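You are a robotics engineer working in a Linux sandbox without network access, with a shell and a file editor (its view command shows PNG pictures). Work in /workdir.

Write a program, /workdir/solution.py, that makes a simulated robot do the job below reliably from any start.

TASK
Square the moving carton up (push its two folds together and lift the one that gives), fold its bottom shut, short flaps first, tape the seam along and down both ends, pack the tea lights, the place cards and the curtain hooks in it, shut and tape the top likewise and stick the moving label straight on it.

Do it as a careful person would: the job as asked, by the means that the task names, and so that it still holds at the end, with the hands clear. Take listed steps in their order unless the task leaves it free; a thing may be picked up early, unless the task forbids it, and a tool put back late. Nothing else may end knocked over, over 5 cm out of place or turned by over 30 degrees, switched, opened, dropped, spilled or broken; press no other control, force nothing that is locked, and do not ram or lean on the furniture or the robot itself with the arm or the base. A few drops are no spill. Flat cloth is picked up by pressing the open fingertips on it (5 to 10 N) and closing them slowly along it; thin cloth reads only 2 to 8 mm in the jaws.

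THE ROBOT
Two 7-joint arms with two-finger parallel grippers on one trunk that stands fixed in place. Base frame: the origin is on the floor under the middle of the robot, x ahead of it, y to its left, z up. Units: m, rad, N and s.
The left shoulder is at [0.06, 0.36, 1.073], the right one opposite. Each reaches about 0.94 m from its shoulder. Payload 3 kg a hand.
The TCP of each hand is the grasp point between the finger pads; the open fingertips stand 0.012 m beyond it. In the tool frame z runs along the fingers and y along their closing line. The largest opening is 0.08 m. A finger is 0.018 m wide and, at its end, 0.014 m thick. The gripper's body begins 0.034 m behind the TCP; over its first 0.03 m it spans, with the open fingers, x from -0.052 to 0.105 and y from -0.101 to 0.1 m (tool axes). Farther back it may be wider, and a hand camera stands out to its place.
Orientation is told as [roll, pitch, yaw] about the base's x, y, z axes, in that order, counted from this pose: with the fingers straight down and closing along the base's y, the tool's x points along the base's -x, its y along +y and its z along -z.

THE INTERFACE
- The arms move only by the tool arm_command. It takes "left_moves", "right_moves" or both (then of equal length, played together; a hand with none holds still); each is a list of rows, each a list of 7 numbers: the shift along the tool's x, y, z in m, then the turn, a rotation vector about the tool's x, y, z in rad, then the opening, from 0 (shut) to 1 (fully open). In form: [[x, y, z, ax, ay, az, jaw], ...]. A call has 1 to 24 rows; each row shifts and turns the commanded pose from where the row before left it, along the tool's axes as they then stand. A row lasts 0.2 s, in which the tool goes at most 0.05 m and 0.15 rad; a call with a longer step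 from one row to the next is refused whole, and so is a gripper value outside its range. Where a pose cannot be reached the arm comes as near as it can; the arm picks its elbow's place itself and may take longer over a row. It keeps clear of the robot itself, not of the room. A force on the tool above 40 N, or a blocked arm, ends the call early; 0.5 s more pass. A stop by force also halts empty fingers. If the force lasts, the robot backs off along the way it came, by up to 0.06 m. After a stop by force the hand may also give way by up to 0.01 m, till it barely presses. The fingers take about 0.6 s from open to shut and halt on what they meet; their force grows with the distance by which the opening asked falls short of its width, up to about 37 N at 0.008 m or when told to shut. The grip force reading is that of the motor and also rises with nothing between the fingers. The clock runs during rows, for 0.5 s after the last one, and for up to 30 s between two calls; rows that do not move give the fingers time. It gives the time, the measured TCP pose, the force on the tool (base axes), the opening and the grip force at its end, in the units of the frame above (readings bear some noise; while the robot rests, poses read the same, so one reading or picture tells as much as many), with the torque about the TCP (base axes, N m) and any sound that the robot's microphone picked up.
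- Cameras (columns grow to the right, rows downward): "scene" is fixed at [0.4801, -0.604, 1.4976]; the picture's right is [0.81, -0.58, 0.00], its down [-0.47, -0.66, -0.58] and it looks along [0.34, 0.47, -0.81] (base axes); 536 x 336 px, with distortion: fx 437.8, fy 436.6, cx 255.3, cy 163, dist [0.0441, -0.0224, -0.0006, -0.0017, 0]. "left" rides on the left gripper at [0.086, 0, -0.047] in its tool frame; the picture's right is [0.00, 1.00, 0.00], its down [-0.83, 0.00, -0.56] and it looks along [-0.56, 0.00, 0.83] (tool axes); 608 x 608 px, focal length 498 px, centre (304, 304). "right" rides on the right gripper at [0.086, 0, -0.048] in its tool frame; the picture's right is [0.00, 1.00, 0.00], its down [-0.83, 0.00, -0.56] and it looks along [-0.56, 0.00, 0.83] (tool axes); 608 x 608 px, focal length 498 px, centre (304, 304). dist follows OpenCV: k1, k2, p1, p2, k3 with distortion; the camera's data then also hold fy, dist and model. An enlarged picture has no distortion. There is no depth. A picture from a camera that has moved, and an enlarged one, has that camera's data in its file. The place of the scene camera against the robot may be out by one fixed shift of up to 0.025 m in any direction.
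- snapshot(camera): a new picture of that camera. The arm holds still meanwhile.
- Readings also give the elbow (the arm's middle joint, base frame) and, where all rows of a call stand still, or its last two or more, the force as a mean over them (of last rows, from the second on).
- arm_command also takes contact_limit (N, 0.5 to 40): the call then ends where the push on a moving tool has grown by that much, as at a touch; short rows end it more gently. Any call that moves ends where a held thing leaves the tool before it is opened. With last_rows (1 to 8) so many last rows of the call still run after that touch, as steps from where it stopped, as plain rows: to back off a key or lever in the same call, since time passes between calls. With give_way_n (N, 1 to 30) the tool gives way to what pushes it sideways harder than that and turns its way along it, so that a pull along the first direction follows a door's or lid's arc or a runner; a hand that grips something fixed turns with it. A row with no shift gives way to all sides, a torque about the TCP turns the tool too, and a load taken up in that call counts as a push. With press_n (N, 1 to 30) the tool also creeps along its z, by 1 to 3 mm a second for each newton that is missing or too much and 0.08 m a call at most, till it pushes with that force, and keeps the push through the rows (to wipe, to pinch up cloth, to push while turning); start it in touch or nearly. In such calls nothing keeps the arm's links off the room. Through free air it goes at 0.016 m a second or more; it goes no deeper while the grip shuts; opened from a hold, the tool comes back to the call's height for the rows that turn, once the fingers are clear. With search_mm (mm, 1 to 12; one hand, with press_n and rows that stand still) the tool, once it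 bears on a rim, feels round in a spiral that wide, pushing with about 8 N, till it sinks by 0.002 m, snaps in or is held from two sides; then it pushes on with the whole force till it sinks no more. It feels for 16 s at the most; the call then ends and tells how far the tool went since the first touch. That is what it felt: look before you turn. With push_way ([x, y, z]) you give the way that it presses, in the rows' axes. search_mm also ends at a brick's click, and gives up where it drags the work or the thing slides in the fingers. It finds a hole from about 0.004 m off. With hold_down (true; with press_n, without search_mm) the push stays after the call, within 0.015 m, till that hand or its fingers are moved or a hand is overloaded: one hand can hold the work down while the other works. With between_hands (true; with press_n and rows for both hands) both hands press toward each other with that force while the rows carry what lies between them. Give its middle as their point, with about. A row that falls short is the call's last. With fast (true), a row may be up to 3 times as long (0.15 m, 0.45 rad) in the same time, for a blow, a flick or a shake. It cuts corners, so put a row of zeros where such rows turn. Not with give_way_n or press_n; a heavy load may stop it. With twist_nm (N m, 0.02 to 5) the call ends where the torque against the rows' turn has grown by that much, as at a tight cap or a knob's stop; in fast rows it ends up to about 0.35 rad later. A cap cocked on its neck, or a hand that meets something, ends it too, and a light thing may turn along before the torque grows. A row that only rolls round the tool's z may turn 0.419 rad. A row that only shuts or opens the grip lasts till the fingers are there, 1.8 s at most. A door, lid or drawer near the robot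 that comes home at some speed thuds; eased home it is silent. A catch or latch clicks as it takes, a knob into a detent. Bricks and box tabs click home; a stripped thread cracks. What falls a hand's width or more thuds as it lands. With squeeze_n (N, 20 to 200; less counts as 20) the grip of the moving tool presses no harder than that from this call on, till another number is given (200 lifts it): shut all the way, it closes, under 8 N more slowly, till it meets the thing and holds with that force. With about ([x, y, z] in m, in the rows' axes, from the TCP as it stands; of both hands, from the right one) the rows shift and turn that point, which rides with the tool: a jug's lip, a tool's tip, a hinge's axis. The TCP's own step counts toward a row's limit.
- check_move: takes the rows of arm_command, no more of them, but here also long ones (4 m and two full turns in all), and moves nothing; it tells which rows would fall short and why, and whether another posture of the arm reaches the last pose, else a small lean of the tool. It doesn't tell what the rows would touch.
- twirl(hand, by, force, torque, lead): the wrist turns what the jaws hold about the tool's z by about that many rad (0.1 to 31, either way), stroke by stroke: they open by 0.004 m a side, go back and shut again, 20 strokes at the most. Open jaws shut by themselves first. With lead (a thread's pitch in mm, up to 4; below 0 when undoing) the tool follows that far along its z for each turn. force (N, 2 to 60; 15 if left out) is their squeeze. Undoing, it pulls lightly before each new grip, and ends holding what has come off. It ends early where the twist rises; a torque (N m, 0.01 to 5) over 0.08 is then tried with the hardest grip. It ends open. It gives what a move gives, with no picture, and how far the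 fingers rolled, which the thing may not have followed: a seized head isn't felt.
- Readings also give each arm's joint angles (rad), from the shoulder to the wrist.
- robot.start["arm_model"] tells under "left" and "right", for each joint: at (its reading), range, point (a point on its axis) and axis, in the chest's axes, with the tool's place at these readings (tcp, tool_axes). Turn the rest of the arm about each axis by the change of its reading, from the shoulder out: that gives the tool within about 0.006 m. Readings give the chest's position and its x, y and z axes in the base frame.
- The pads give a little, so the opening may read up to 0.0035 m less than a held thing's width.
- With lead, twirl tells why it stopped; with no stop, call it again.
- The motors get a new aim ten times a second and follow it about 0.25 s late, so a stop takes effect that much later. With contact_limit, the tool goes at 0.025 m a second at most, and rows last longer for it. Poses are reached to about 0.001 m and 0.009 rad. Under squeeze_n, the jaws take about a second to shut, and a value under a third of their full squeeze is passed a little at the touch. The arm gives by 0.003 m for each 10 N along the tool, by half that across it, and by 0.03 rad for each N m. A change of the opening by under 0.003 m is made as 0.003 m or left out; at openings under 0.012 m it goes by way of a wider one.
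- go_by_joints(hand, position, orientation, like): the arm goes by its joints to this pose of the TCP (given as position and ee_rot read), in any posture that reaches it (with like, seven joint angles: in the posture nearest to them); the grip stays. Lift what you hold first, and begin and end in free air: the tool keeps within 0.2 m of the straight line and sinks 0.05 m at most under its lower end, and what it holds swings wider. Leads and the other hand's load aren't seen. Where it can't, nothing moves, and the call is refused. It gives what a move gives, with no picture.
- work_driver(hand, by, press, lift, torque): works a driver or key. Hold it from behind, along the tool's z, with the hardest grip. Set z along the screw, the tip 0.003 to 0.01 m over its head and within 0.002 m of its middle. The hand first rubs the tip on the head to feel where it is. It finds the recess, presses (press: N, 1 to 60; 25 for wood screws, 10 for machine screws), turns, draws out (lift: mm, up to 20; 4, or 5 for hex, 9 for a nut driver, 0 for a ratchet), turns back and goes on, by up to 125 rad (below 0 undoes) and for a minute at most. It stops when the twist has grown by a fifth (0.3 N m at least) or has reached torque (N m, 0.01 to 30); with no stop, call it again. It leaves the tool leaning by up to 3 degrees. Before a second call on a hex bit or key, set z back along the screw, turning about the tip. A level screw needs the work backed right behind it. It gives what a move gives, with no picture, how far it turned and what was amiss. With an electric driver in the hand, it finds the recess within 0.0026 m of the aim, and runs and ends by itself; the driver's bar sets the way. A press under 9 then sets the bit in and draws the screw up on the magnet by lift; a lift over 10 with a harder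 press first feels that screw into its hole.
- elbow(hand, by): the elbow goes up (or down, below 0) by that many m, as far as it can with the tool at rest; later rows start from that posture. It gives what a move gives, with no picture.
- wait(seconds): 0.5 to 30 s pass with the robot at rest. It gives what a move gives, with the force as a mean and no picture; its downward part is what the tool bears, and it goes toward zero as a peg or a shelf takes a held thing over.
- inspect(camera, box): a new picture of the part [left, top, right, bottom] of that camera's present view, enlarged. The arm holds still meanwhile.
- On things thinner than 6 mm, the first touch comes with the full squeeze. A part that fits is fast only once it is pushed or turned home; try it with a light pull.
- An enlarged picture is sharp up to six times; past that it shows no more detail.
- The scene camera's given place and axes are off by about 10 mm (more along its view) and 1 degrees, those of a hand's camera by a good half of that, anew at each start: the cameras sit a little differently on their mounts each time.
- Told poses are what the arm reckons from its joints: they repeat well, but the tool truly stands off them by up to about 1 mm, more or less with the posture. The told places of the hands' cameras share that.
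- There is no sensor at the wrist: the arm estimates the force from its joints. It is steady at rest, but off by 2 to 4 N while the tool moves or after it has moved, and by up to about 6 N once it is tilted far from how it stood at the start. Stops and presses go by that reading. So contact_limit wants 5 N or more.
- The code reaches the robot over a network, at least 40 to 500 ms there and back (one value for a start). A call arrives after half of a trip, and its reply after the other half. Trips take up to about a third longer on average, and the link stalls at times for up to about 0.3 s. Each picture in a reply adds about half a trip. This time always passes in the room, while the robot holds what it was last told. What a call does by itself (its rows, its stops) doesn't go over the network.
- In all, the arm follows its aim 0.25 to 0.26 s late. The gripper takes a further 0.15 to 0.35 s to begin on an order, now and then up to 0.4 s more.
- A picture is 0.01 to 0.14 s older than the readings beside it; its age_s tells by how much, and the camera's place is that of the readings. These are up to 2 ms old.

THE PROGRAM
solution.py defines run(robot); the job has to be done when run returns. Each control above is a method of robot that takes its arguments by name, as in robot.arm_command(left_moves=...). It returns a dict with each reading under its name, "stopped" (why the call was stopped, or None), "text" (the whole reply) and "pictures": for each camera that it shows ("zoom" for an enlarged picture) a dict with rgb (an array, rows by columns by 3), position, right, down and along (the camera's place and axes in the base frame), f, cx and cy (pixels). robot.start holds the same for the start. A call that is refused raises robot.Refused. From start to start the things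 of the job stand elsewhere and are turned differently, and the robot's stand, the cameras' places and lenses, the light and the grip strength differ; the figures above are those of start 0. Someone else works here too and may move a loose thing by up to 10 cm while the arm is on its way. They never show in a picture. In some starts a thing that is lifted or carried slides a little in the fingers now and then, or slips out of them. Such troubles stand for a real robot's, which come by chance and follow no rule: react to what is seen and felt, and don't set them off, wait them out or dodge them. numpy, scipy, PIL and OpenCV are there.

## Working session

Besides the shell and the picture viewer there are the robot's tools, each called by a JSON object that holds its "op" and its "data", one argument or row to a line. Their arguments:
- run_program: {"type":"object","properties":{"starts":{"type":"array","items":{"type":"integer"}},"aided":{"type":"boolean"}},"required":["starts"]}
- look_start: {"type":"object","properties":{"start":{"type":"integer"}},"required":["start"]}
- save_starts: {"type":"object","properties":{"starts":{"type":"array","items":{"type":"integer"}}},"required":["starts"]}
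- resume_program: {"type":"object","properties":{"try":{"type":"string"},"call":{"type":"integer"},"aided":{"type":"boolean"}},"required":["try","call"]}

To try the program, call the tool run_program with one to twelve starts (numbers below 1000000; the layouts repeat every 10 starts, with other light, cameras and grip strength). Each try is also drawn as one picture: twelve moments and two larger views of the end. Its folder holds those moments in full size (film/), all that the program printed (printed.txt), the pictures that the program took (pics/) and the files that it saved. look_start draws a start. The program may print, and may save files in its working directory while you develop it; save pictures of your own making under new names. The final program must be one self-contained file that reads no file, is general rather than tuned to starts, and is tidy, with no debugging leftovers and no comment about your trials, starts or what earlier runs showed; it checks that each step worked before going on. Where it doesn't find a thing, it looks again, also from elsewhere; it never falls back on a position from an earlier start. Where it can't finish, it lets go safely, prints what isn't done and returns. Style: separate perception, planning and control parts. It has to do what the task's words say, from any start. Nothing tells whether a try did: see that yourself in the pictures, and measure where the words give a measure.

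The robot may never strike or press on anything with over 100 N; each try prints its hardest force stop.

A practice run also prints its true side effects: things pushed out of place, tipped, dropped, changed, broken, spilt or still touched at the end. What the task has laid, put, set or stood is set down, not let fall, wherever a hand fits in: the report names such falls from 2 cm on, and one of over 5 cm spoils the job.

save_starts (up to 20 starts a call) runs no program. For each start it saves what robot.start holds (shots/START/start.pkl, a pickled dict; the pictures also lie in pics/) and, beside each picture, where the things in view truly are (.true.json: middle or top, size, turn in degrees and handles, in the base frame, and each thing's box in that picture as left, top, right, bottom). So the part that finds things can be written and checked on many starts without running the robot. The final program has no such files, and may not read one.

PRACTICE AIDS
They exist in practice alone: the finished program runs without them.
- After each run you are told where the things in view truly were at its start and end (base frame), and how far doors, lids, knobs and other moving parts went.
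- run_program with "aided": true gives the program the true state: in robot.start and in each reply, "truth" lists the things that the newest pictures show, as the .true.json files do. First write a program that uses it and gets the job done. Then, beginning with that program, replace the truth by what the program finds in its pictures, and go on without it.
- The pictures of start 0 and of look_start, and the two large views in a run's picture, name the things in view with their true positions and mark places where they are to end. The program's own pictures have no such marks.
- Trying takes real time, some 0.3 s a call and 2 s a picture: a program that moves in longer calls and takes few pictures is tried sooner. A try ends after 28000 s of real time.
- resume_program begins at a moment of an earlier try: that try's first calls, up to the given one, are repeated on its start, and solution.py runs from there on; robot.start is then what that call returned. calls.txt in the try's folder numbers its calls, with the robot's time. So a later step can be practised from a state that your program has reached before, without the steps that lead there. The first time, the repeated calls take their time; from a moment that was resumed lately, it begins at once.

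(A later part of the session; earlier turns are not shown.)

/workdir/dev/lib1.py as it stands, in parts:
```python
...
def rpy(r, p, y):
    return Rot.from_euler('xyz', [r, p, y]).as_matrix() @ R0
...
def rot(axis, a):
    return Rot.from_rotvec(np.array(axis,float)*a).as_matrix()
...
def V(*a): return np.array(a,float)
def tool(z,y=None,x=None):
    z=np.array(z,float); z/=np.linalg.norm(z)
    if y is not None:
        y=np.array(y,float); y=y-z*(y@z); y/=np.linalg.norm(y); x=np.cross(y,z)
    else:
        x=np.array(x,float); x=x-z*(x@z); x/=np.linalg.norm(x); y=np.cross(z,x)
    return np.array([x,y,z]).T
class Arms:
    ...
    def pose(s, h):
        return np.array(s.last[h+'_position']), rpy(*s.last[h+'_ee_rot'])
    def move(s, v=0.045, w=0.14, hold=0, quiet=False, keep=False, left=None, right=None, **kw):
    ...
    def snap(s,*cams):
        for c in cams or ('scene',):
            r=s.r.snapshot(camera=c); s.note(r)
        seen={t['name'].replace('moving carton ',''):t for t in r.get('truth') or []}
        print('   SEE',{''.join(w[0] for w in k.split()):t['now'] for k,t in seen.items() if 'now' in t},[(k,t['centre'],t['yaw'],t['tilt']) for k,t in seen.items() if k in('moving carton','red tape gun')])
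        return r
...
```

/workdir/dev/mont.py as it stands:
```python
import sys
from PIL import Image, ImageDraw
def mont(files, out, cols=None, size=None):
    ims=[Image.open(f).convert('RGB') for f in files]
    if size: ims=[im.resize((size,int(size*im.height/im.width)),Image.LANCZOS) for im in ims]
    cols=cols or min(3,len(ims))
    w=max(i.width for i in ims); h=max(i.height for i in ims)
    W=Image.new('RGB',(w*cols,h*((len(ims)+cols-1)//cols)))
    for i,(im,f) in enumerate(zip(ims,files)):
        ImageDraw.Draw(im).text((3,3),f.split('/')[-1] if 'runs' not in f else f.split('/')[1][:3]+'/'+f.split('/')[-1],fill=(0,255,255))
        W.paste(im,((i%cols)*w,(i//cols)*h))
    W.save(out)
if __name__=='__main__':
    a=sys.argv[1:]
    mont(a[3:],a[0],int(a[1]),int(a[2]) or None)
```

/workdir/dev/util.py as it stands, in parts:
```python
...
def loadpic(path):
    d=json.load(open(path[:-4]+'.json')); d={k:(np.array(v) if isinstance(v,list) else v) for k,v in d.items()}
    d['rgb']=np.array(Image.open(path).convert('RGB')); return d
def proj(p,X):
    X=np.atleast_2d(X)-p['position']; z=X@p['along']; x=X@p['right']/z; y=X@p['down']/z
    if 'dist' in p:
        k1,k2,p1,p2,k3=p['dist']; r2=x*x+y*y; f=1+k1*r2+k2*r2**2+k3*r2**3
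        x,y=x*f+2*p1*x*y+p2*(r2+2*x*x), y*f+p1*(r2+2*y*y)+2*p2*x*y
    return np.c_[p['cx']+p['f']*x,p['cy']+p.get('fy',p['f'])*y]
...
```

{"op": "run_program", "data": {
  "starts": [10],
  "aided": true
}}

```text
start 10: the program ran to its end; ended at 30 s after 21 calls; force stops 0; side effects: moving carton right is still touched; moving carton back is still touched; moving carton left is still touched; picture: runs/010_start10/film.png
truly, at the start (base frame, m): moving carton middle [0.738, -0.127, 0.742], turned -94.0 degrees; tea lights middle [0.657, 0.07, 0.77], turned -7.0 degrees; moving carton inside top [0.693, -0.124, 0.823], turned -94.0 degrees; place cards middle [0.636, 0.19, 0.764], turned -93.0 degrees; curtain hooks middle [0.721, 0.186, 0.766], turned -84.0 degrees; moving label middle [0.851, 0.138, 0.824], turned -89.0 degrees; moving carton back bottom flap middle [0.637, -0.281, 0.751], turned to 0.0 degrees (shut 90.0, open 0.0); moving carton back wall middle [0.728, -0.286, 0.751], turned to 178.0 degrees (shut 90.0, open 0.0); moving carton front bottom flap middle [0.647, -0.121, 0.742], turned to 0.0 degrees (shut 90.0, open 0.0); black felt board middle [0.771, 0.147, 0.744], turned -89.0 degrees; moving carton back top flap middle [0.819, -0.292, 0.751], turned to 0.0 degrees (shut 90.0, open 0.0); moving carton left bottom flap middle [0.652, -0.091, 0.748], turned to 0.0 degrees (shut 90.0, open 0.0); moving carton left wall middle [0.74, -0.097, 0.748], turned to 2.0 degrees (shut 90.0, open 0.0); red tape gun middle [0.749, -0.506, 0.769], turned -11.0 degrees; moving carton front top flap middle [0.829, -0.132, 0.742], turned to 0.0 degrees (shut 90.0, open 0.0); moving carton left top flap middle [0.827,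 -0.102, 0.748], turned to 0.0 degrees (shut 90.0, open 0.0)
truly, at the end (base frame, m): moving carton middle [0.735, -0.141, 0.742], turned -94.0 degrees; tea lights middle [0.657, 0.07, 0.77], turned -7.0 degrees; place cards middle [0.636, 0.19, 0.764], turned -93.0 degrees; curtain hooks middle [0.721, 0.186, 0.766], turned -84.0 degrees; moving label middle [0.851, 0.138, 0.824], turned -89.0 degrees; moving carton left wall middle [0.738, -0.096, 0.791], turned to 34.6 degrees (shut 90.0, open 0.0); moving carton left top flap middle [0.825, -0.102, 0.791], turned to 0.0 degrees (shut 90.0, open 0.0); moving carton back wall middle [0.725, -0.273, 0.836], turned to 145.4 degrees (shut 90.0, open 0.0); moving carton left bottom flap middle [0.65, -0.09, 0.791], turned to 0.0 degrees (shut 90.0, open 0.0); red tape gun middle [0.749, -0.506, 0.769], turned -11.0 degrees; moving carton back top flap middle [0.817, -0.279, 0.836], turned to 0.0 degrees (shut 90.0, open 0.0); moving carton front top flap middle [0.826, -0.148, 0.742], turned to 0.0 degrees (shut 90.0, open 0.0); moving carton back bottom flap middle [0.634, -0.266, 0.836], turned to 0.0 degrees (shut 90.0, open 0.0); moving carton front bottom flap middle [0.643, -0.135, 0.742], turned to 0.0 degrees (shut 90.0, open 0.0); black felt board middle [0.771, 0.147, 0.744], turned -89.0 degrees; label feeder middle [0.877, 0.138, 0.786], turned -89.0 degrees
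truly, parts that move: moving carton back bottom flap turns from 90 (shut) to 0 (open) degrees: 0 at the start, 0 to 0 on the way, 0 at the end; moving carton back wall turns from 90 (shut) to 0 (open) degrees: 178 at the start, 145.4 to 178 on the way, 145.4 at the end; moving carton front bottom flap turns from 90 (shut) to 0 (open) degrees: 0 at the start, 0 to 0 on the way, 0 at the end; moving carton back top flap turns from 90 (shut) to 0 (open) degrees: 0 at the start, 0 to 0 on the way, 0 at the end; moving carton left bottom flap turns from 90 (shut) to 0 (open) degrees: 0 at the start, 0 to 0 on the way, 0 at the end; moving carton left wall turns from 90 (shut) to 0 (open) degrees: 2 at the start, 2 to 34.6 on the way, 34.6 at the end; moving carton front top flap turns from 90 (shut) to 0 (open) degrees: 0 at the start, 0 to 0 on the way, 0 at the end; moving carton left top flap turns from 90 (shut) to 0 (open) degrees: 0 at the start, 0 to 0 on the way, 0 at the end
3.2 l [0.6  0.15 1.  ] err [-0.2  0.5  0.2] 0.2deg F [-1.2, 2.7, 0.3] T [-0.29, -0.13, -0.03] gap 0.08
3.2 r [ 0.6   -0.162  1.105] err [0.1 0.7 0.5] 0.3deg F [0.9, 1.0, -0.3] T [0.13, -0.11, 0.32] gap 0.08
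   SEE {'lbf': 0.0, 'fbf': 0.0, 'bbf': 0.0, 'lw': 2.0, 'bw': 178.0, 'ltf': 0.0, 'ftf': 0.0, 'btf': 0.0} [('moving carton', [0.738, -0.127, 0.742], -94.0, 0)]
6.3 l [0.6   0.15  1.001] err [-0.1  0.4  0.6] 0.2deg F [-2.3, 1.2, 0.1] T [-0.11, -0.28, -0.06] gap 0.08
   SEE {'lbf': 0.0, 'fbf': 0.0, 'bbf': 0.0, 'lw': 2.0, 'bw': 178.0, 'ltf': 0.0, 'ftf': 0.0, 'btf': 0.0} [('moving carton', [0.738, -0.127, 0.742], -94.0, 0)]
9.6 l [0.6  0.15 1.  ] err [-0.1  0.5  0.5] 0.5deg F [-0.4, 1.3, 0.1] T [-0.12, -0.12, 0.03] gap 0.0
20.7 l [ 0.748 -0.008  0.755] err [ 5.9 14.6  1. ] 0.8deg F [-1.3, 27.4, 2.1] T [0.11, -0.49, -0.35] gap 0.0482
20.7 r [ 0.719 -0.407  0.76 ] err [ -0.8 -15.6   0.7] 1.3deg F [-0.7, -27.1, -0.4] T [-0.13, 0.2, 0.42] gap 0.048
22.1 r [ 0.719 -0.406  0.77 ] err [ -0.5 -15.1   1.5] 1.3deg F [-0.7, -26.9, 0.0] T [-0.07, 0.22, 0.38] gap 0.048
   SEE {'lw': 6.0, 'bw': 174.0, 'ltf': 0.0, 'lbf': 0.0, 'ftf': 0.0, 'btf': 0.0, 'bbf': 0.0, 'fbf': 0.0} [('moving carton', [0.739, -0.128, 0.742], -94.0, 0), ('red tape gun', [0.749, -0.506, 0.769], -11.0, 0)]
24.2 r [ 0.719 -0.404  0.792] err [ -0.2 -12.9   2.5] 1.1deg F [-1.9, -21.1, 1.4] T [-0.34, 0.06, 0.3] gap 0.048
   SEE {'lw': 13.7, 'bw': 166.3, 'ltf': 0.0, 'lbf': 0.0, 'ftf': 0.0, 'btf': 0.0, 'bbf': 0.0, 'fbf': 0.0} [('moving carton', [0.738, -0.129, 0.742], -94.0, 0), ('red tape gun', [0.749, -0.506, 0.769], -11.0, 0)]
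27.0 r [ 0.719 -0.399  0.82 ] err [-0.4 -7.9  1.5] 0.8deg F [0.4, -14.3, 2.6] T [0.0, 0.25, 0.37] gap 0.048
   SEE {'lw': 24.8, 'bw': 155.2, 'ltf': 0.0, 'lbf': 0.0, 'btf': 0.0, 'ftf': 0.0, 'bbf': 0.0, 'fbf': 0.0} [('moving carton', [0.737, -0.134, 0.742], -94.0, 0), ('red tape gun', [0.749, -0.506, 0.769], -11.0, 0)]
29.5 r [ 0.719 -0.394  0.844] err [-0.1 -2.2  0.3] 0.5deg F [0.4, -2.8, -0.8] T [-0.08, -0.01, 0.07] gap 0.048
   SEE {'lw': 34.6, 'ltf': 0.0, 'bw': 145.5, 'lbf': 0.0, 'btf': 0.0, 'ftf': 0.0, 'bbf': 0.0, 'fbf': 0.0} [('moving carton', [0.735, -0.141, 0.742], -94.0, 0), ('red tape gun', [0.749, -0.506, 0.769], -11.0, 0)]
   SEE {'lw': 34.6, 'ltf': 0.0, 'bw': 145.4, 'lbf': 0.0, 'btf': 0.0, 'ftf': 0.0, 'bbf': 0.0, 'fbf': 0.0} [('moving carton', [0.735, -0.141, 0.742], -94.0, 0), ('red tape gun', [0.749, -0.506, 0.769], -11.0, 0)]
```

```bash
cd /workdir; P=runs/010_start10/pics; F=($(ls $P/*.png)); echo ${F[@]##*/}; python3 - <<'EOF'
import sys; sys.path.insert(0,'dev')
from util import *
fs=sorted(glob.glob('runs/010_start10/pics/*.png'))[3:7]
out=[]
for f in fs[:2]+fs[3:]:
    p=loadpic(f); res=0.0005
    xs=np.arange(0.45,0.75,res); zs=np.arange(1.28,0.97,-res); Xg,Zg=np.meshgrid(xs,zs)
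    uv=proj(p,np.c_[Xg.ravel(),np.full(Xg.size,0.15),Zg.ravel()]).astype(np.float32)-0.5
    im=cv2.remap(p['rgb'],uv[:,0].reshape(Xg.shape),uv[:,1].reshape(Xg.shape),cv2.INTER_CUBIC)
    for k in range(-14,15,2):
        c=int((0.15+k/100)/res); im[:,c]=im[:,c]*0.6+np.array([0,100,100]); cv2.putText(im,str(k),(c,10),0,0.35,(0,255,255),1)
    for k in range(-2,28,2):
        r=int((0.28-k/100)/res); im[r]=im[r]*0.6+np.array([0,100,100]); cv2.putText(im,str(k),(0,r),0,0.35,(0,255,255),1)
    out.append(im)
Image.fromarray(np.hstack(out)).save('v/a.png')
EOF
cat > dev/e1.py <<'EOF'
def run(robot):
    A=Arms(robot); Q=rot(Z,-4*D); o=V(0.735,-0.141,0.74)
    P=lambda x,y,z: o+Q@V(x,y,z)
    def RL(a): return tool(Q@V(0.0,-np.tan(a*D),-1),x=Q@Y)
    def RR(a): return tool(Q@V(0,np.tan(a*D),-1),x=Q@Y)
    def fing(th,lean,sh=0,back=0):
        C=V(0,-0.11-0.16*np.cos(th*D)+sh-back,0.0035+0.16*np.sin(th*D)); R=RR(lean)
        return P(*C)-R[:,2]*0.012-R[:,0]*0.009,R
    def stop(lean,sh=0):
        R=RL(lean); return P(0,0.11+sh,0.004+0.018*np.sin(lean*D)*(lean>10))-R[:,2]*0.012+R[:,0]*0.009,R
    print(A.pose('right')[0],fing(35,12)[0],A.pose('left')[0],stop(9)[0])
    A.move(right=[fing(t,t*0.5) for t in (40,45,50,55,60)],v=0.01)
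    A.snap('scene')
    A.move(right=fing(60,30,back=0.03),v=0.01)
    A.snap('right','scene')
EOF
cat dev/lib1.py dev/e1.py > solution.py
```

```text
000_left.png 000_right.png 000_scene.png 002_right.png 005_right.png 006_zoom.png 008_zoom.png 017_right.png 020_right.png 022_right.png 025_right.png 026_scene.png
```

{"op": "resume_program", "data": {
  "try": "runs/010_start10",
  "call": 21,
  "aided": true
}}

```text
start 10: the program ran to its end; ended at 34 s after 5 calls; force stops 0; side effects: moving carton right is still touched; moving carton back is still touched; moving carton left is still touched; picture: runs/011_start10/film.png
truly, at the start (base frame, m): moving carton middle [0.738, -0.127, 0.742], turned -94.0 degrees; tea lights middle [0.657, 0.07, 0.77], turned -7.0 degrees; moving carton inside top [0.693, -0.124, 0.823], turned -94.0 degrees; place cards middle [0.636, 0.19, 0.764], turned -93.0 degrees; curtain hooks middle [0.721, 0.186, 0.766], turned -84.0 degrees; moving label middle [0.851, 0.138, 0.824], turned -89.0 degrees; moving carton back bottom flap middle [0.637, -0.281, 0.751], turned to 0.0 degrees (shut 90.0, open 0.0); moving carton back wall middle [0.728, -0.286, 0.751], turned to 178.0 degrees (shut 90.0, open 0.0); moving carton front bottom flap middle [0.647, -0.121, 0.742], turned to 0.0 degrees (shut 90.0, open 0.0); black felt board middle [0.771, 0.147, 0.744], turned -89.0 degrees; moving carton back top flap middle [0.819, -0.292, 0.751], turned to 0.0 degrees (shut 90.0, open 0.0); moving carton left bottom flap middle [0.652, -0.091, 0.748], turned to 0.0 degrees (shut 90.0, open 0.0); moving carton left wall middle [0.74, -0.097, 0.748], turned to 2.0 degrees (shut 90.0, open 0.0); red tape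 gun middle [0.749, -0.506, 0.769], turned -11.0 degrees; moving carton front top flap middle [0.829, -0.132, 0.742], turned to 0.0 degrees (shut 90.0, open 0.0); moving carton left top flap middle [0.827, -0.102, 0.748], turned to 0.0 degrees (shut 90.0, open 0.0)
truly, at the end (base frame, m): moving carton middle [0.734, -0.145, 0.749], turned -94.0 degrees; tea lights middle [0.657, 0.07, 0.77], turned -7.0 degrees; place cards middle [0.636, 0.19, 0.764], turned -93.0 degrees; curtain hooks middle [0.721, 0.186, 0.766], turned -84.0 degrees; moving label middle [0.851, 0.138, 0.824], turned -89.0 degrees; moving carton left wall middle [0.738, -0.086, 0.806], turned to 45.6 degrees (shut 90.0, open 0.0); moving carton right wall middle [0.723, -0.308, 0.818], turned to 45.6 degrees (shut 90.0, open 0.0); moving carton left top flap middle [0.825, -0.092, 0.806], turned to 0.0 degrees (shut 90.0, open 0.0); moving carton left bottom flap middle [0.651, -0.08, 0.806], turned to 0.0 degrees (shut 90.0, open 0.0); moving carton back wall middle [0.727, -0.248, 0.875], turned to 134.4 degrees (shut 90.0, open 0.0); moving carton front top flap middle [0.825, -0.151, 0.749], turned to 0.1 degrees (shut 90.0, open 0.0); moving carton front bottom flap middle [0.643, -0.139, 0.749], turned to 0.0 degrees (shut 90.0, open 0.0); moving carton back bottom flap middle [0.636, -0.242, 0.875], turned to 0.0 degrees (shut 90.0, open 0.0); moving carton back top flap middle [0.818, -0.254, 0.875], turned to 0.0 degrees (shut 90.0, open 0.0); black felt board middle [0.771, 0.147, 0.744], turned -89.0 degrees; red tape gun middle [0.749, -0.506, 0.769], turned -11.0 degrees
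truly, parts that move: moving carton back bottom flap turns from 90 (shut) to 0 (open) degrees: 0 at the start, 0 to 0 on the way, 0 at the end; moving carton back wall turns from 90 (shut) to 0 (open) degrees: 178 at the start, 119.4 to 178 on the way, 134.4 at the end; moving carton front bottom flap turns from 90 (shut) to 0 (open) degrees: 0 at the start, 0 to 0 on the way, 0 at the end; moving carton back top flap turns from 90 (shut) to 0 (open) degrees: 0 at the start, 0 to 0 on the way, 0 at the end; moving carton left bottom flap turns from 90 (shut) to 0 (open) degrees: 0 at the start, 0 to 0 on the way, 0 at the end; moving carton left wall turns from 90 (shut) to 0 (open) degrees: 2 at the start, 2 to 60.6 on the way, 45.6 at the end; moving carton front top flap turns from 90 (shut) to 0 (open) degrees: 0 at the start, 0 to 0.1 on the way, 0.1 at the end; moving carton left top flap turns from 90 (shut) to 0 (open) degrees: 0 at the start, 0 to 0 on the way, 0 at the end
[ 0.7189 -0.3936  0.8442] [ 0.71739608 -0.39274785  0.8451388 ] [ 0.7438 -0.0205  0.7546] [ 0.74342424 -0.02052777  0.75444435]
32.3 r [ 0.721 -0.344  0.889] err [ 0.4 -0.1  1. ] 0.2deg F [-0.1, -5.6, 3.1] T [0.17, -0.15, 0.31] gap 0.048
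   SEE {'lw': 60.6, 'ltf': 0.0, 'lbf': 0.0, 'bw': 119.4, 'ftf': 0.0, 'btf': 0.0, 'fbf': 0.0, 'bbf': 0.0} [('moving carton', [0.734, -0.143, 0.742], -94.0, 0), ('red tape gun', [0.749, -0.506, 0.769], -11.0, 0)]
33.7 r [ 0.718 -0.372  0.886] err [-0.4  2.7 -1.7] 0.1deg F [2.0, -2.2, 0.1] T [0.08, 0.09, 0.25] gap 0.048
   SEE {'lw': 45.6, 'rw': 45.6, 'ltf': 0.0, 'lbf': 0.0, 'bw': 134.4, 'ftf': 0.1, 'fbf': 0.0, 'bbf': 0.0, 'btf': 0.0} [('moving carton', [0.734, -0.145, 0.749], -94.0, 4), ('red tape gun', [0.749, -0.506, 0.769], -11.0, 0)]
```

View /workdir/v/a.png

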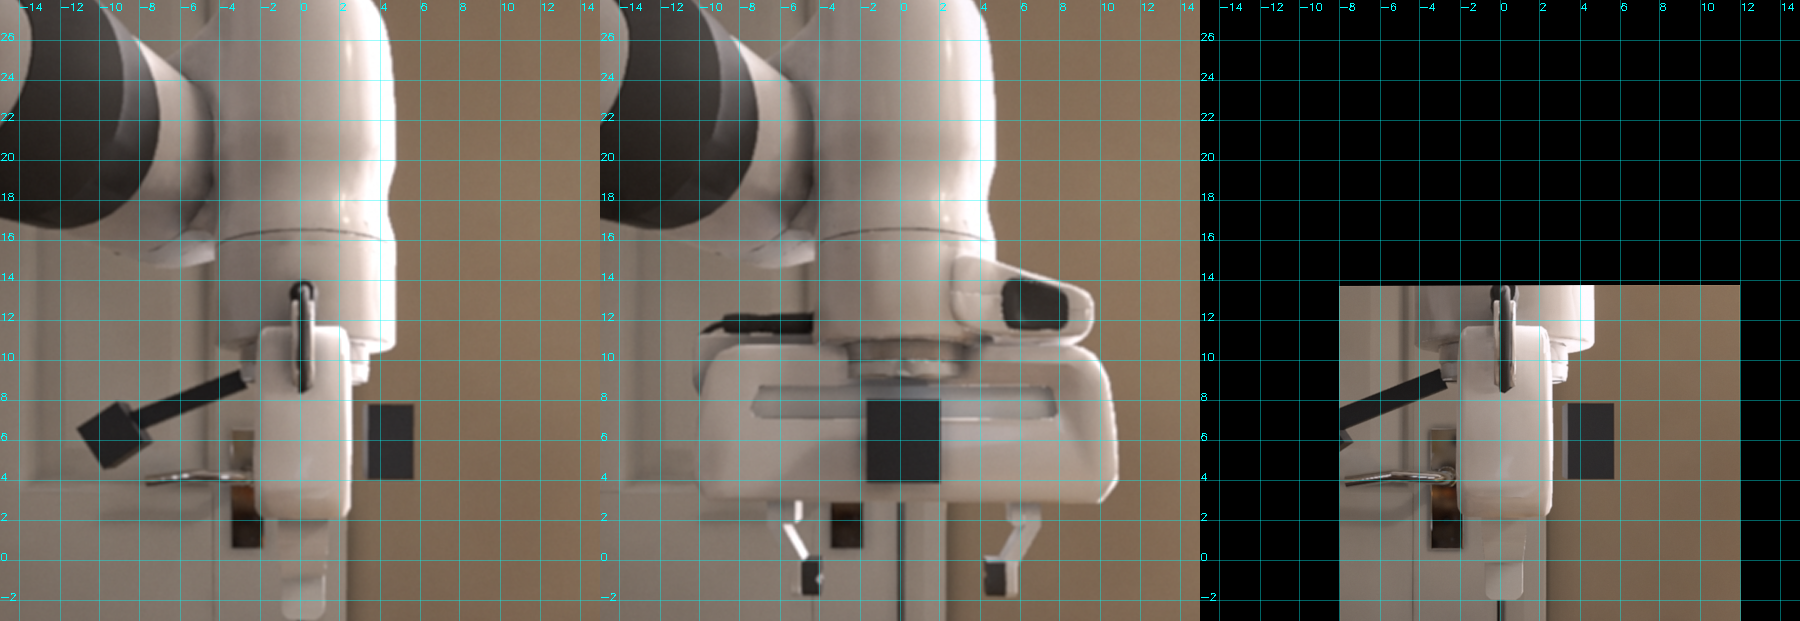

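```bash
cd /workdir; cat > dev/e1.py <<'EOF'
def run(robot):
    A=Arms(robot); Q=rot(Z,-4*D)
    pr,Rr=A.pose('right'); pl,Rl=A.pose('left')
    A.move(right=[(pr+Q@V(0,-0.02,-0.02),None),(pr+Q@V(0,-0.05,0),None),(pr+Q@V(0,-0.05,0.1),None)],left=[(pl+Q@V(0,0.005,0.01),None),(pl+Q@V(0,0.02,0.05),None),(pl+Q@V(0,0.05,0.2),None)],v=0.015,quiet=True)
    A.snap('scene'); robot.wait(seconds=10); A.snap('scene')
    A.move(left=(V(0.55,0.2,1.05),rpy(0,0,-1)),quiet=True)
    R=tool(Q@X,x=Q@Y)
    A.move(right=[(V(0.55,-0.25,1.0),rot(Q@Y,0.8)@R),(V(0.53,-0.22,0.86),R,0.5)])
    A.snap('right','scene')
    f=A.truth['back bottom flap']; print(f)
    g=V(*f['centre'])+Q@V(-0.04+0.02,0.05,0)
    A.move(right=[(g-Q@X*0.05,R),(g,R)],v=0.02)
    A.move(right=(g,R,0),hold=4)
    A.move(right=(g+Z*0.02,R),v=0.01)
    A.snap('scene')
    dz=g[2]-0.74
    path=[]
    for a in np.arange(10,91,10):
        T=rot(Q@Y,a*D); piv=V(0,0,0.765)+Q@X*0.24*np.cos(a*D)+V(g[0]+0.1*a/90,g[1],0)
        path.append((piv-T@(Q@V(0.24,0,-dz*(1-a/90))),T@R))
    A.move(right=path,v=0.03)
    A.snap('scene')
    A.move(right=(A.pose('right')[0]-Z*0.025,None),v=0.005)
    A.move(right=(None,None,0.5),hold=4)
    A.move(right=(A.pose('right')[0]+Z*0.1,None))
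    A.snap('right','scene')
EOF
cat dev/lib1.py dev/e1.py > solution.py
```

```text
(no output)
```

{"op": "resume_program", "data": {
  "try": "runs/011_start10",
  "call": 26,
  "aided": true
}}

```text
start 10: the program ran to its end; ended at 63 s after 19 calls; force stops 0; side effects: none; picture: runs/012_start10/film.png
truly, at the start (base frame, m): moving carton middle [0.738, -0.127, 0.742], turned -94.0 degrees; tea lights middle [0.657, 0.07, 0.77], turned -7.0 degrees; moving carton inside top [0.693, -0.124, 0.823], turned -94.0 degrees; place cards middle [0.636, 0.19, 0.764], turned -93.0 degrees; curtain hooks middle [0.721, 0.186, 0.766], turned -84.0 degrees; moving label middle [0.851, 0.138, 0.824], turned -89.0 degrees; moving carton back bottom flap middle [0.637, -0.281, 0.751], turned to 0.0 degrees (shut 90.0, open 0.0); moving carton back wall middle [0.728, -0.286, 0.751], turned to 178.0 degrees (shut 90.0, open 0.0); moving carton front bottom flap middle [0.647, -0.121, 0.742], turned to 0.0 degrees (shut 90.0, open 0.0); black felt board middle [0.771, 0.147, 0.744], turned -89.0 degrees; moving carton back top flap middle [0.819, -0.292, 0.751], turned to 0.0 degrees (shut 90.0, open 0.0); moving carton left bottom flap middle [0.652, -0.091, 0.748], turned to 0.0 degrees (shut 90.0, open 0.0); moving carton left wall middle [0.74, -0.097, 0.748], turned to 2.0 degrees (shut 90.0, open 0.0); red tape gun middle [0.749, -0.506, 0.769], turned -11.0 degrees; moving carton front top flap middle [0.829, -0.132, 0.742], turned to 0.0 degrees (shut 90.0, open 0.0); moving carton left top flap middle [0.827, -0.102, 0.748], turned to 0.0 degrees (shut 90.0, open 0.0)
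truly, at the end (base frame, m): moving carton middle [0.734, -0.138, 0.742], turned -94.0 degrees; tea lights middle [0.657, 0.07, 0.77], turned -7.0 degrees; moving carton inside top [0.69, -0.135, 0.823], turned -94.0 degrees; place cards middle [0.636, 0.19, 0.764], turned -93.0 degrees; curtain hooks middle [0.721, 0.186, 0.766], turned -84.0 degrees; moving label middle [0.851, 0.138, 0.824], turned -89.0 degrees; moving carton back bottom flap middle [0.633, -0.287, 0.786], turned to 0.0 degrees (shut 90.0, open 0.0); moving carton back wall middle [0.724, -0.293, 0.786], turned to 165.3 degrees (shut 90.0, open 0.0); moving carton left bottom flap middle [0.649, -0.099, 0.766], turned to 0.0 degrees (shut 90.0, open 0.0); moving carton front bottom flap middle [0.643, -0.132, 0.742], turned to 0.0 degrees (shut 90.0, open 0.0); moving carton left wall middle [0.736, -0.105, 0.766], turned to 14.7 degrees (shut 90.0, open 0.0); black felt board middle [0.771, 0.147, 0.744], turned -89.0 degrees; moving carton back top flap middle [0.815, -0.299, 0.786], turned to 0.0 degrees (shut 90.0, open 0.0); moving carton left top flap middle [0.823, -0.111, 0.766], turned to 0.0 degrees (shut 90.0, open 0.0); label feeder middle [0.877, 0.138, 0.786], turned -89.0 degrees; moving carton front top flap middle [0.825, -0.144, 0.742], turned to 0.0 degrees (shut 90.0, open 0.0)
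truly, parts that move: moving carton back bottom flap turns from 90 (shut) to 0 (open) degrees: 0 at the start, 0 to 0 on the way, 0 at the end; moving carton back wall turns from 90 (shut) to 0 (open) degrees: 178 at the start, 119.4 to 178 on the way, 165.3 at the end; moving carton front bottom flap turns from 90 (shut) to 0 (open) degrees: 0 at the start, 0 to 0 on the way, 0 at the end; moving carton back top flap turns from 90 (shut) to 0 (open) degrees: 0 at the start, 0 to 0 on the way, 0 at the end; moving carton left bottom flap turns from 90 (shut) to 0 (open) degrees: 0 at the start, 0 to 0 on the way, 0 at the end; moving carton left wall turns from 90 (shut) to 0 (open) degrees: 2 at the start, 2 to 60.6 on the way, 14.7 at the end; moving carton front top flap turns from 90 (shut) to 0 (open) degrees: 0 at the start, 0 to 0.1 on the way, 0 at the end; moving carton left top flap turns from 90 (shut) to 0 (open) degrees: 0 at the start, 0 to 0 on the way, 0 at the end
   SEE {'lw': 14.7, 'bw': 165.3, 'ltf': 0.0, 'lbf': 0.0, 'bbf': 0.0, 'btf': 0.0, 'ftf': 0.0, 'fbf': 0.0} [('moving carton', [0.734, -0.138, 0.742], -94.0, 0), ('red tape gun', [0.749, -0.506, 0.769], -11.0, 0)]
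   SEE {'lw': 14.7, 'bw': 165.3, 'ltf': 0.0, 'lbf': 0.0, 'bbf': 0.0, 'btf': 0.0, 'ftf': 0.0, 'fbf': 0.0} [('moving carton', [0.734, -0.138, 0.742], -94.0, 0), ('red tape gun', [0.749, -0.506, 0.769], -11.0, 0)]
54.2 r [ 0.545 -0.244  0.972] err [ 15.4 -23.7 112. ] 36.5deg F [2.2, 1.9, 0.4] T [-0.22, 0.23, -0.02] gap 0.04
   SEE {'bbf': 0.0, 'rbf': -0.0, 'bw': 165.3, 'lbf': 0.0, 'fbf': 0.0, 'lw': 14.7, 'btf': 0.0, 'ltf': 0.0, 'ftf': 0.0} [('moving carton', [0.734, -0.138, 0.742], -94.0, 0)]
{'name': 'moving carton back bottom flap', 'centre': [0.633, -0.287, 0.786], 'handles': [[0.598, -0.32, 0.786]], 'moves': 'turns', 'axis': [-0.07, -1.0, 0.0], 'pivot': [0.673, -0.289, 0.786], 'now': 0.0, 'shut_open': [90.0, 0.0]}
55.2 r [ 0.546 -0.243  0.971] err [-70.3  -7.  185. ] 36.5deg F [1.6, 2.9, 0.8] T [-0.29, 0.13, -0.16] gap 0.04
56.5 r [ 0.547 -0.242  0.97 ] err [-69.3  -6.6 183.7] 35.9deg F [2.3, 2.4, 1.8] T [-0.12, 0.27, -0.1] gap 0.0
57.3 r [ 0.548 -0.242  0.969] err [-68.6  -5.9 162.9] 35.9deg F [3.1, 1.1, 1.1] T [-0.16, 0.3, -0.06] gap 0.0
   SEE {'bbf': 0.0, 'rbf': -0.0, 'bw': 165.3, 'lbf': 0.0, 'fbf': 0.0, 'lw': 14.7, 'btf': 0.0, 'ltf': 0.0, 'ftf': 0.0} [('moving carton', [0.734, -0.138, 0.742], -94.0, 0)]
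58.2 r [ 0.55  -0.241  0.968] err [-166.5   -5.2  -37.5] 54.2deg F [1.5, 1.3, -0.1] T [-0.28, 0.16, 0.02] gap 0.0
   SEE {'bbf': 0.0, 'rbf': -0.0, 'bw': 165.3, 'lbf': 0.0, 'fbf': 0.0, 'lw': 14.7, 'btf': 0.0, 'ltf': 0.0, 'ftf': 0.0} [('moving carton', [0.734, -0.138, 0.742], -94.0, 0)]
59.6 r [ 0.55 -0.24  0.96] err [ 0.   0.9 18. ] 0.7deg F [2.8, 0.4, 1.5] T [-0.04, 0.25, 0.11] gap 0.0
61.8 r [ 0.55 -0.24  0.96] err [0. 0. 0.] 0.0deg F [2.8, 0.5, 1.5] T [-0.04, 0.24, 0.1] gap 0.04
63.0 r [ 0.55  -0.24   1.061] err [ 0.4 -0.3  0.1] 0.3deg F [4.3, 0.7, -0.7] T [-0.12, 0.23, -0.01] gap 0.04
   SEE {'bbf': 0.0, 'bw': 165.3, 'lbf': 0.0, 'fbf': 0.0, 'lw': 14.7, 'btf': 0.0, 'ltf': 0.0, 'ftf': 0.0} [('moving carton', [0.734, -0.138, 0.742], -94.0, 0)]
```

```bash
cd /workdir; cat > dev/kin.py <<'EOF'
def skew(a): return np.array([[0,-a[2],a[1]],[a[2],0,-a[0]],[-a[1],a[0],0]])
class Kin:
    def __init__(s, m, chest):
        s.at=np.array(m['at']); s.lo,s.hi=np.array(m['range']).T
        s.pt=np.array(m['point'])+chest; s.ax=np.array(m['axis']); s.ax/=np.linalg.norm(s.ax,axis=1)[:,None]
        s.tcp=np.array(m['tcp'])+chest; s.R=np.array(m['tool_axes']).T
        s.K=[skew(a) for a in s.ax]; s.K2=[k@k for k in s.K]
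    def fk(s,q):
        R=np.eye(3); t=np.zeros(3); pts=np.empty((7,3)); axs=np.empty((7,3))
        for i,d in enumerate(q-s.at):
            pts[i]=R@s.pt[i]+t; axs[i]=R@s.ax[i]
            R=R@(np.eye(3)+math.sin(d)*s.K[i]+(1-math.cos(d))*s.K2[i]); t=pts[i]-R@s.pt[i]
        return R@s.tcp+t,R@s.R,pts,axs
    def ik(s,p,R,q,it=40,margin=0.05):
        q=np.array(q,float)
        for _ in range(it):
            pc,Rc,pts,axs=s.fk(q)
            e=np.r_[p-pc,0.3*cv2.Rodrigues(R@Rc.T)[0].ravel()]
            err=np.linalg.norm(e)
            if err<3e-4: break
            J=np.vstack([np.cross(axs,pc-pts).T,0.3*axs.T])
            for _ in range(2):
                dq=J.T@np.linalg.solve(J@J.T+(2e-4+0.02*err**2*10)*np.eye(6),e)
                st=((q<=s.lo+margin+1e-9)&(dq<0))|((q>=s.hi-margin-1e-9)&(dq>0))
                if not st.any(): break
                J[:,st]=0
            q=np.clip(q+dq*min(1,0.5/np.abs(dq).max()),s.lo+margin,s.hi-margin)
        return q,err
    def all(s,p,R,n=30,seed=0):
        rng=np.random.default_rng(seed); out=[]
        for k in range(n):
            q,e=s.ik(p,R,s.at+rng.normal(size=7)*np.array([.5,.4,.7,.5,1.5,.8,1.5]))
            if e<1e-3: out.append(q)
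        return out
EOF
cat > dev/t1.py <<'EOF'
exec(open('dev/lib1.py').read()); exec(open('dev/kin.py').read())
np.set_printoptions(precision=2,suppress=True,linewidth=160)
s=pickle.load(open('shots/0/start.pkl','rb')); K={h:Kin(s['arm_model'][h],V(0,0,1.073)) for h in('left','right')}
print(K['right'].fk(np.array([-0.159, 0.819, 0.08, 1.723, -0.105, 0.602, -1.518]))[0])
def show(h,p,R,name):
    S=K[h].all(V(*p),R); print(name,len(S))
    S.sort(key=lambda q:-K[h].fk(q)[2][3][2])
    for q in S[:2]+S[-1:]: print('    ',q,'elbow',K[h].fk(q)[2][3])
show('right',(0.53,-0.22,0.86),tool(X,x=Y),'level +x')
show('right',(0.6,-0.3,0.79),tool(X,x=-Y),'level +x')
show('right',(0.85,-0.2,1.0),tool(Y,x=Z),'gun far')
show('right',(0.85,-0.2,1.0),tool(Y,x=-Z),'gun far, cam down')
show('right',(0.45,-0.2,0.9),tool(Y,x=-X),'gun near')
show('left',(0.66,-0.1,0.9),tool(-Y,x=Z),'left level')
show('left',(0.6,-0.2,0.75),tool(V(1,0,-0.5),x=Z),'left +x')
EOF
python3 dev/t1.py
```

```text
[ 0.72 -0.41  0.75]
level +x 12
     [ 0.33  0.42  0.13  2.7  -2.69  1.57 -1.63] elbow [ 0.25 -0.28  1.33]
     [ 0.2   0.43  0.24  2.71 -2.72  1.59 -1.67] elbow [ 0.26 -0.3   1.33]
     [-1.05  1.16  0.98  2.72  2.81  1.64 -2.53] elbow [ 0.27 -0.59  1.16]
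level +x 18
     [ 0.55  0.73 -0.28  2.46 -2.81  1.54  1.76] elbow [ 0.3  -0.24  1.26]
     [ 0.55  0.73 -0.28  2.46 -2.81  1.54  1.76] elbow [ 0.3  -0.24  1.26]
     [ 1.71 -1.68 -2.21  2.38  2.41  1.11  0.38] elbow [ 0.17 -0.66  0.99]
gun far 21
     [-0.1   1.21  0.09  0.77  1.47  1.6   1.17] elbow [ 0.38 -0.39  1.11]
     [-0.05  1.21 -0.04  0.77  1.58  1.64  1.17] elbow [ 0.38 -0.38  1.11]
     [-0.53  1.68  1.57  0.84 -0.06  1.26  1.5 ] elbow [ 0.37 -0.45  1.04]
gun far, cam down 13
     [-0.05  1.21 -0.04  0.77  1.58  1.64 -1.97] elbow [ 0.38 -0.38  1.11]
     [-0.07  1.21  0.01  0.76  1.54  1.63 -1.97] elbow [ 0.38 -0.38  1.11]
     [-0.53  1.68  1.57  0.84 -0.06  1.26 -1.64] elbow [ 0.37 -0.45  1.04]
gun near 18
     [-0.19  0.38  0.06  2.51  1.44  1.58 -1.31] elbow [ 0.25 -0.39  1.34]
     [-0.08  0.38 -0.04  2.51  1.46  1.62 -1.32] elbow [ 0.25 -0.38  1.34]
     [ 1.44 -1.68 -2.03  2.63 -0.27  0.61 -0.22] elbow [ 0.09 -0.68  1.  ]
left level 20
     [0.4  0.87 0.05 1.58 1.89 1.28 0.64] elbow [0.33 0.24 1.21]
     [0.41 0.87 0.03 1.58 1.89 1.28 0.64] elbow [0.33 0.24 1.21]
     [-0.47  1.67  1.37  1.66  0.35  0.4   1.07] elbow [0.38 0.43 1.02]
left +x 15
     [ 0.83  1.11  0.12  1.35 -1.84  0.87 -0.79] elbow [0.27 0.12 1.14]
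     [ 0.7   1.13  0.31  1.36 -1.97  0.97 -0.83] elbow [0.29 0.14 1.14]
     [ 1.71  1.68 -1.14  1.45  0.23  0.2  -1.64] elbow [0.09 0.04 1.  ]
```

```bash
cd /workdir; cat > dev/e1.py <<'EOF'
def diag(th): return np.hypot(0.22+0.16*np.cos(th*D),0.16*np.sin(th*D))
def run(robot):
    A=Arms(robot); Q=rot(Z,-4*D)
    pr,Rr=A.pose('right'); pl,Rl=A.pose('left')
    a=pl+Rl@V(-0.009,0,0.012); c=pr+Rr@V(0.009,0,0.012)
    print('diag',np.linalg.norm(a-c),diag(34.6))
    m=(a+c)/2
    def hands(m,L,el,ll,lr,roll=0,yaw=0):
        T=Q@rot(Z,yaw*D)@rot(Y,roll*D)
        u=T@V(0,-np.cos(el*D),np.sin(el*D))
        RL=T@rot(X,-ll*D)@tool(-Z,x=Y); RR=T@rot(X,lr*D)@tool(-Z,x=Y)
        return (m-u*L/2-RL@V(-0.009,0,0.012),RL),(m+u*L/2-RR@V(0.009,0,0.012),RR)
    def go(*specs,**kw):
        H=[hands(*s) for s in specs]
        A.move(left=[h[0] for h in H],right=[h[1] for h in H],keep=True,**kw)
    off=-0.006
    go((m,diag(38)+off,15,9,12),(m+Z*0.03,diag(42)+off,14,9,20),(m+Z*0.1,diag(46)+off,10,20,30),(m+Z*0.15,diag(52)+off,5,40,45),(m+Z*0.17,diag(60)+off,0,60,60),v=0.015,w=0.08)
    A.snap('scene')
    m=m+Z*0.17
    for th in (90,120):
        go((m,diag(th)+off,0,75,75),v=0.005,hold=3); A.snap('scene')
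    go((m,diag(120)+off,0,85,85,45),(m+V(-0.04,0,-0.03),diag(120)+off,0,85,85,90),v=0.02,w=0.1); A.snap('scene')
    m=V(m[0]-0.04,m[1],0.872)
    go((m,diag(120)+off,0,85,85,90),v=0.01); A.snap('scene')
    for th in (100,80,60,40):
        go((m,diag(th)+off,0,85,85,90),v=0.005,hold=3); A.snap('scene')
EOF
cat dev/lib1.py dev/e1.py > solution.py
```

```text
(no output)
```

{"op": "resume_program", "data": {
  "try": "runs/010_start10",
  "call": 21,
  "aided": true
}}

```text
start 10: the program ran to its end; ended at 56 s after 18 calls; force stops 0; side effects: moving carton is still touched; tape gun is still touched; picture: runs/013_start10/film.png
truly, at the start (base frame, m): moving carton middle [0.738, -0.127, 0.742], turned -94.0 degrees; tea lights middle [0.657, 0.07, 0.77], turned -7.0 degrees; moving carton inside top [0.693, -0.124, 0.823], turned -94.0 degrees; place cards middle [0.636, 0.19, 0.764], turned -93.0 degrees; curtain hooks middle [0.721, 0.186, 0.766], turned -84.0 degrees; moving label middle [0.851, 0.138, 0.824], turned -89.0 degrees; moving carton back bottom flap middle [0.637, -0.281, 0.751], turned to 0.0 degrees (shut 90.0, open 0.0); moving carton back wall middle [0.728, -0.286, 0.751], turned to 178.0 degrees (shut 90.0, open 0.0); moving carton front bottom flap middle [0.647, -0.121, 0.742], turned to 0.0 degrees (shut 90.0, open 0.0); black felt board middle [0.771, 0.147, 0.744], turned -89.0 degrees; moving carton back top flap middle [0.819, -0.292, 0.751], turned to 0.0 degrees (shut 90.0, open 0.0); moving carton left bottom flap middle [0.652, -0.091, 0.748], turned to 0.0 degrees (shut 90.0, open 0.0); moving carton left wall middle [0.74, -0.097, 0.748], turned to 2.0 degrees (shut 90.0, open 0.0);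 red tape gun middle [0.749, -0.506, 0.769], turned -11.0 degrees; moving carton front top flap middle [0.829, -0.132, 0.742], turned to 0.0 degrees (shut 90.0, open 0.0); moving carton left top flap middle [0.827, -0.102, 0.748], turned to 0.0 degrees (shut 90.0, open 0.0)
truly, at the end (base frame, m): moving carton middle [0.727, -0.132, 0.793], turned -90.0 degrees; tea lights middle [0.657, 0.07, 0.77], turned -7.0 degrees; moving carton inside top [0.682, -0.17, 0.865], turned -90.0 degrees; place cards middle [0.636, 0.19, 0.764], turned -93.0 degrees; curtain hooks middle [0.721, 0.186, 0.766], turned -84.0 degrees; moving label middle [0.851, 0.138, 0.824], turned -89.0 degrees; moving carton left wall middle [0.727, -0.113, 0.869], turned to 42.8 degrees (shut 90.0, open 0.0); moving carton left bottom flap middle [0.64, -0.113, 0.869], turned to 0.1 degrees (shut 90.0, open 0.0); moving carton back wall middle [0.727, -0.288, 0.837], turned to 137.2 degrees (shut 90.0, open 0.0); moving carton back bottom flap middle [0.635, -0.289, 0.838], turned to -0.8 degrees (shut 90.0, open 0.0); moving carton left top flap middle [0.815, -0.113, 0.869], turned to 0.1 degrees (shut 90.0, open 0.0); moving carton right bottom flap middle [0.639, -0.307, 0.762], turned to 1.1 degrees (shut 90.0, open 0.0); moving carton front bottom flap middle [0.636, -0.132, 0.793], turned to 0.0 degrees (shut 90.0, open 0.0); moving carton back top flap middle [0.818, -0.289, 0.837], turned to 0.0 degrees (shut 90.0, open 0.0); moving carton front top flap middle [0.818, -0.132, 0.793], turned to -0.0 degrees (shut 90.0, open 0.0); red tape gun middle [0.748, -0.511, 0.769], turned -9.0 degrees
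truly, parts that move: moving carton back bottom flap turns from 90 (shut) to 0 (open) degrees: 0 at the start, -0.8 to 0 on the way, -0.8 at the end; moving carton back wall turns from 90 (shut) to 0 (open) degrees: 178 at the start, 55.8 to 178 on the way, 137.2 at the end; moving carton front bottom flap turns from 90 (shut) to 0 (open) degrees: 0 at the start, 0 to 0 on the way, 0 at the end; moving carton back top flap turns from 90 (shut) to 0 (open) degrees: 0 at the start, 0 to 0 on the way, 0 at the end; moving carton left bottom flap turns from 90 (shut) to 0 (open) degrees: 0 at the start, 0 to 0.1 on the way, 0.1 at the end; moving carton left wall turns from 90 (shut) to 0 (open) degrees: 2 at the start, 2 to 124.2 on the way, 42.8 at the end; moving carton front top flap turns from 90 (shut) to 0 (open) degrees: 0 at the start, 0 to 0 on the way, -0 at the end; moving carton left top flap turns from 90 (shut) to 0 (open) degrees: 0 at the start, 0 to 0.1 on the way, 0.1 at the end
.311  0.934] err [9.8 3.2 4.9] 10.3deg F [1.7, -0.3, -1.3] T [0.32, -0.26, 0.32] gap 0.048
   SEE {'lw': 60.6, 'bw': 119.4, 'lbf': 0.1, 'bbf': 0.0, 'fbf': 0.0, 'ltf': 0.1, 'btf': 0.0, 'ftf': 0.0, 'rbf': 0.6} [('moving carton', [0.722, -0.157, 0.838], -91.0, 61), ('red tape gun', [0.749, -0.506, 0.769], -11.0, 0)]
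47.3 l [ 0.702 -0.097  0.876] err [10.7  1.   3.9] 5.3deg F [3.0, 0.7, 0.6] T [0.28, 0.11, -0.51] gap 0.0413
47.3 r [ 0.697 -0.317  0.879] err [20.6 -2.8  7.1] 10.6deg F [2.2, -1.8, 3.5] T [-0.19, -0.16, 0.51] gap 0.048
   SEE {'lw': 41.2, 'bw': 138.8, 'lbf': 0.1, 'bbf': -0.8, 'fbf': 0.0, 'ltf': 0.1, 'btf': 0.0, 'ftf': -0.0} [('moving carton', [0.727, -0.153, 0.815], -90.0, 41), ('red tape gun', [0.749, -0.506, 0.769], -11.0, 0)]
49.8 l [ 0.703 -0.075  0.876] err [ 9.8 -2.6  4.2] 5.5deg F [1.3, -1.5, 1.9] T [0.24, -0.08, -0.36] gap 0.0478
49.8 r [ 0.694 -0.338  0.878] err [20.2  2.2  5.9] 10.3deg F [0.7, 1.2, 0.5] T [0.31, 0.03, 0.28] gap 0.048
   SEE {'bw': 137.3, 'lw': 42.7, 'bbf': -0.8, 'lbf': 0.1, 'fbf': 0.0, 'ltf': 0.1, 'btf': 0.0, 'ftf': -0.0} [('moving carton', [0.727, -0.146, 0.81], -90.0, 38), ('red tape gun', [0.749, -0.506, 0.769], -11.0, 0)]
52.1 l [ 0.704 -0.053  0.877] err [ 9.6 -2.8  4.6] 5.5deg F [2.4, -2.0, 1.7] T [0.32, 0.08, -0.49] gap 0.0478
52.1 r [ 0.693 -0.36   0.878] err [20.4  1.9  6. ] 10.3deg F [0.7, 1.2, -0.1] T [0.25, -0.26, 0.29] gap 0.048
   SEE {'lw': 42.7, 'bw': 137.3, 'bbf': -0.8, 'lbf': 0.1, 'fbf': 0.0, 'ltf': 0.1, 'btf': 0.0, 'ftf': -0.0} [('moving carton', [0.727, -0.14, 0.804], -90.0, 35), ('red tape gun', [0.749, -0.506, 0.769], -11.0, 0)]
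54.2 l [ 0.706 -0.034  0.876] err [10.1 -2.7  3.8] 5.5deg F [0.4, -1.7, 0.8] T [0.21, 0.15, -0.34] gap 0.0478
54.2 r [ 0.692 -0.379  0.878] err [20.2  1.8  6.1] 10.3deg F [2.6, 2.0, 0.3] T [0.26, -0.11, 0.49] gap 0.048
   SEE {'lw': 42.8, 'bw': 137.2, 'lbf': 0.1, 'bbf': -0.8, 'ltf': 0.1, 'fbf': 0.0, 'rbf': 1.1, 'btf': 0.0, 'ftf': -0.0} [('moving carton', [0.727, -0.136, 0.8], -90.0, 32), ('red tape gun', [0.749, -0.506, 0.769], -11.0, 0)]
56.2 l [ 0.706 -0.021  0.876] err [ 9.7 -2.4  4.5] 5.5deg F [1.7, -2.1, 0.0] T [0.25, 0.23, -0.54] gap 0.0478
56.2 r [ 0.69  -0.392  0.879] err [19.8  2.4  6.7] 10.5deg F [1.9, 3.8, 3.6] T [0.01, -0.2, 0.41] gap 0.048
   SEE {'lw': 42.8, 'lbf': 0.1, 'bw': 137.2, 'bbf': -0.8, 'ltf': 0.1, 'rbf': 1.1, 'fbf': 0.0, 'btf': 0.0, 'ftf': -0.0} [('moving carton', [0.727, -0.132, 0.793], -90.0, 28), ('red tape gun', [0.748, -0.511, 0.769], -9.0, 0)]
```

```bash
cd /workdir; head -16 runs/013*/printed.txt | cut -c1-200; F=($(ls runs/013*/pics/*scene.png)); python3 dev/mont.py v/a.png 3 0 ${F[@]:1:6}
```

```text
diag 0.36328232210589567 0.36324757445139905
34.4 l [ 0.743 -0.032  0.958] err [-0.9 -2.1  0.9] 0.3deg F [0.5, 1.9, -0.2] T [0.07, 0.05, -0.3] gap 0.0482
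34.4 r [ 0.719 -0.381  0.957] err [ 0.3  2.3 -0.2] 0.2deg F [2.5, -3.7, -1.9] T [0.43, -0.05, 0.51] gap 0.048
   SEE {'lw': 66.2, 'bw': 113.8, 'ltf': 0.0, 'lbf': 0.0, 'rbf': -0.0, 'ftf': 0.0, 'btf': 0.0, 'fbf': 0.0, 'bbf': 0.0} [('moving carton', [0.735, -0.143, 0.906], -94.0, 27), ('red tape gun', [0.749, -0
37.1 l [ 0.741 -0.062  0.955] err [-0.9 -1.3  1.1] 0.3deg F [2.6, 2.3, 0.3] T [0.09, 0.09, -0.44] gap 0.0482
37.1 r [ 0.722 -0.351  0.953] err [ 0.5  2.3 -0.8] 0.2deg F [1.8, -0.7, 0.4] T [0.05, -0.05, 0.36] gap 0.048
   SEE {'lw': 95.6, 'bw': 84.4, 'ltf': 0.0, 'rbf': -0.0, 'lbf': 0.0, 'ftf': 0.0, 'fbf': 0.0, 'btf': 0.0, 'bbf': 0.0} [('moving carton', [0.731, -0.161, 0.889], -94.0, 39), ('red tape gun', [0.749, -0.
40.0 l [ 0.738 -0.1    0.954] err [-0.8 -1.8  0.8] 0.3deg F [1.4, 3.0, 0.6] T [0.19, 0.21, -0.39] gap 0.0482
40.0 r [ 0.724 -0.314  0.953] err [ 0.   2.4 -1. ] 0.3deg F [1.8, -0.6, -1.0] T [0.22, -0.09, 0.43] gap 0.048
   SEE {'lw': 124.2, 'bw': 55.8, 'ltf': 0.0, 'lbf': 0.0, 'rbf': -0.0, 'btf': 0.0, 'ftf': 0.0, 'bbf': 0.0, 'fbf': 0.0} [('moving carton', [0.729, -0.184, 0.874], -94.0, 50), ('red tape gun', [0.749, -0
44.1 l [ 0.695 -0.101  0.933] err [ 4.3 -2.3  4.1] 5.5deg F [2.0, 0.7, 2.4] T [0.37, 0.11, -0.47] gap 0.0482
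44.1 r [ 0.686 -0.311  0.934] err [9.8 3.2 4.9] 10.3deg F [1.7, -0.3, -1.3] T [0.32, -0.26, 0.32] gap 0.048
   SEE {'lw': 60.6, 'bw': 119.4, 'lbf': 0.1, 'bbf': 0.0, 'fbf': 0.0, 'ltf': 0.1, 'btf': 0.0, 'ftf': 0.0, 'rbf': 0.6} [('moving carton', [0.722, -0.157, 0.838], -91.0, 61), ('red tape gun', [0.749, -0.
47.3 l [ 0.702 -0.097  0.876] err [10.7  1.   3.9] 5.3deg F [3.0, 0.7, 0.6] T [0.28, 0.11, -0.51] gap 0.0413
47.3 r [ 0.697 -0.317  0.879] err [20.6 -2.8  7.1] 10.6deg F [2.2, -1.8, 3.5] T [-0.19, -0.16, 0.51] gap 0.048
   SEE {'lw': 41.2, 'bw': 138.8, 'lbf': 0.1, 'bbf': -0.8, 'fbf': 0.0, 'ltf': 0.1, 'btf': 0.0, 'ftf': -0.0} [('moving carton', [0.727, -0.153, 0.815], -90.0, 41), ('red tape gun', [0.749, -0.506, 0.769
```

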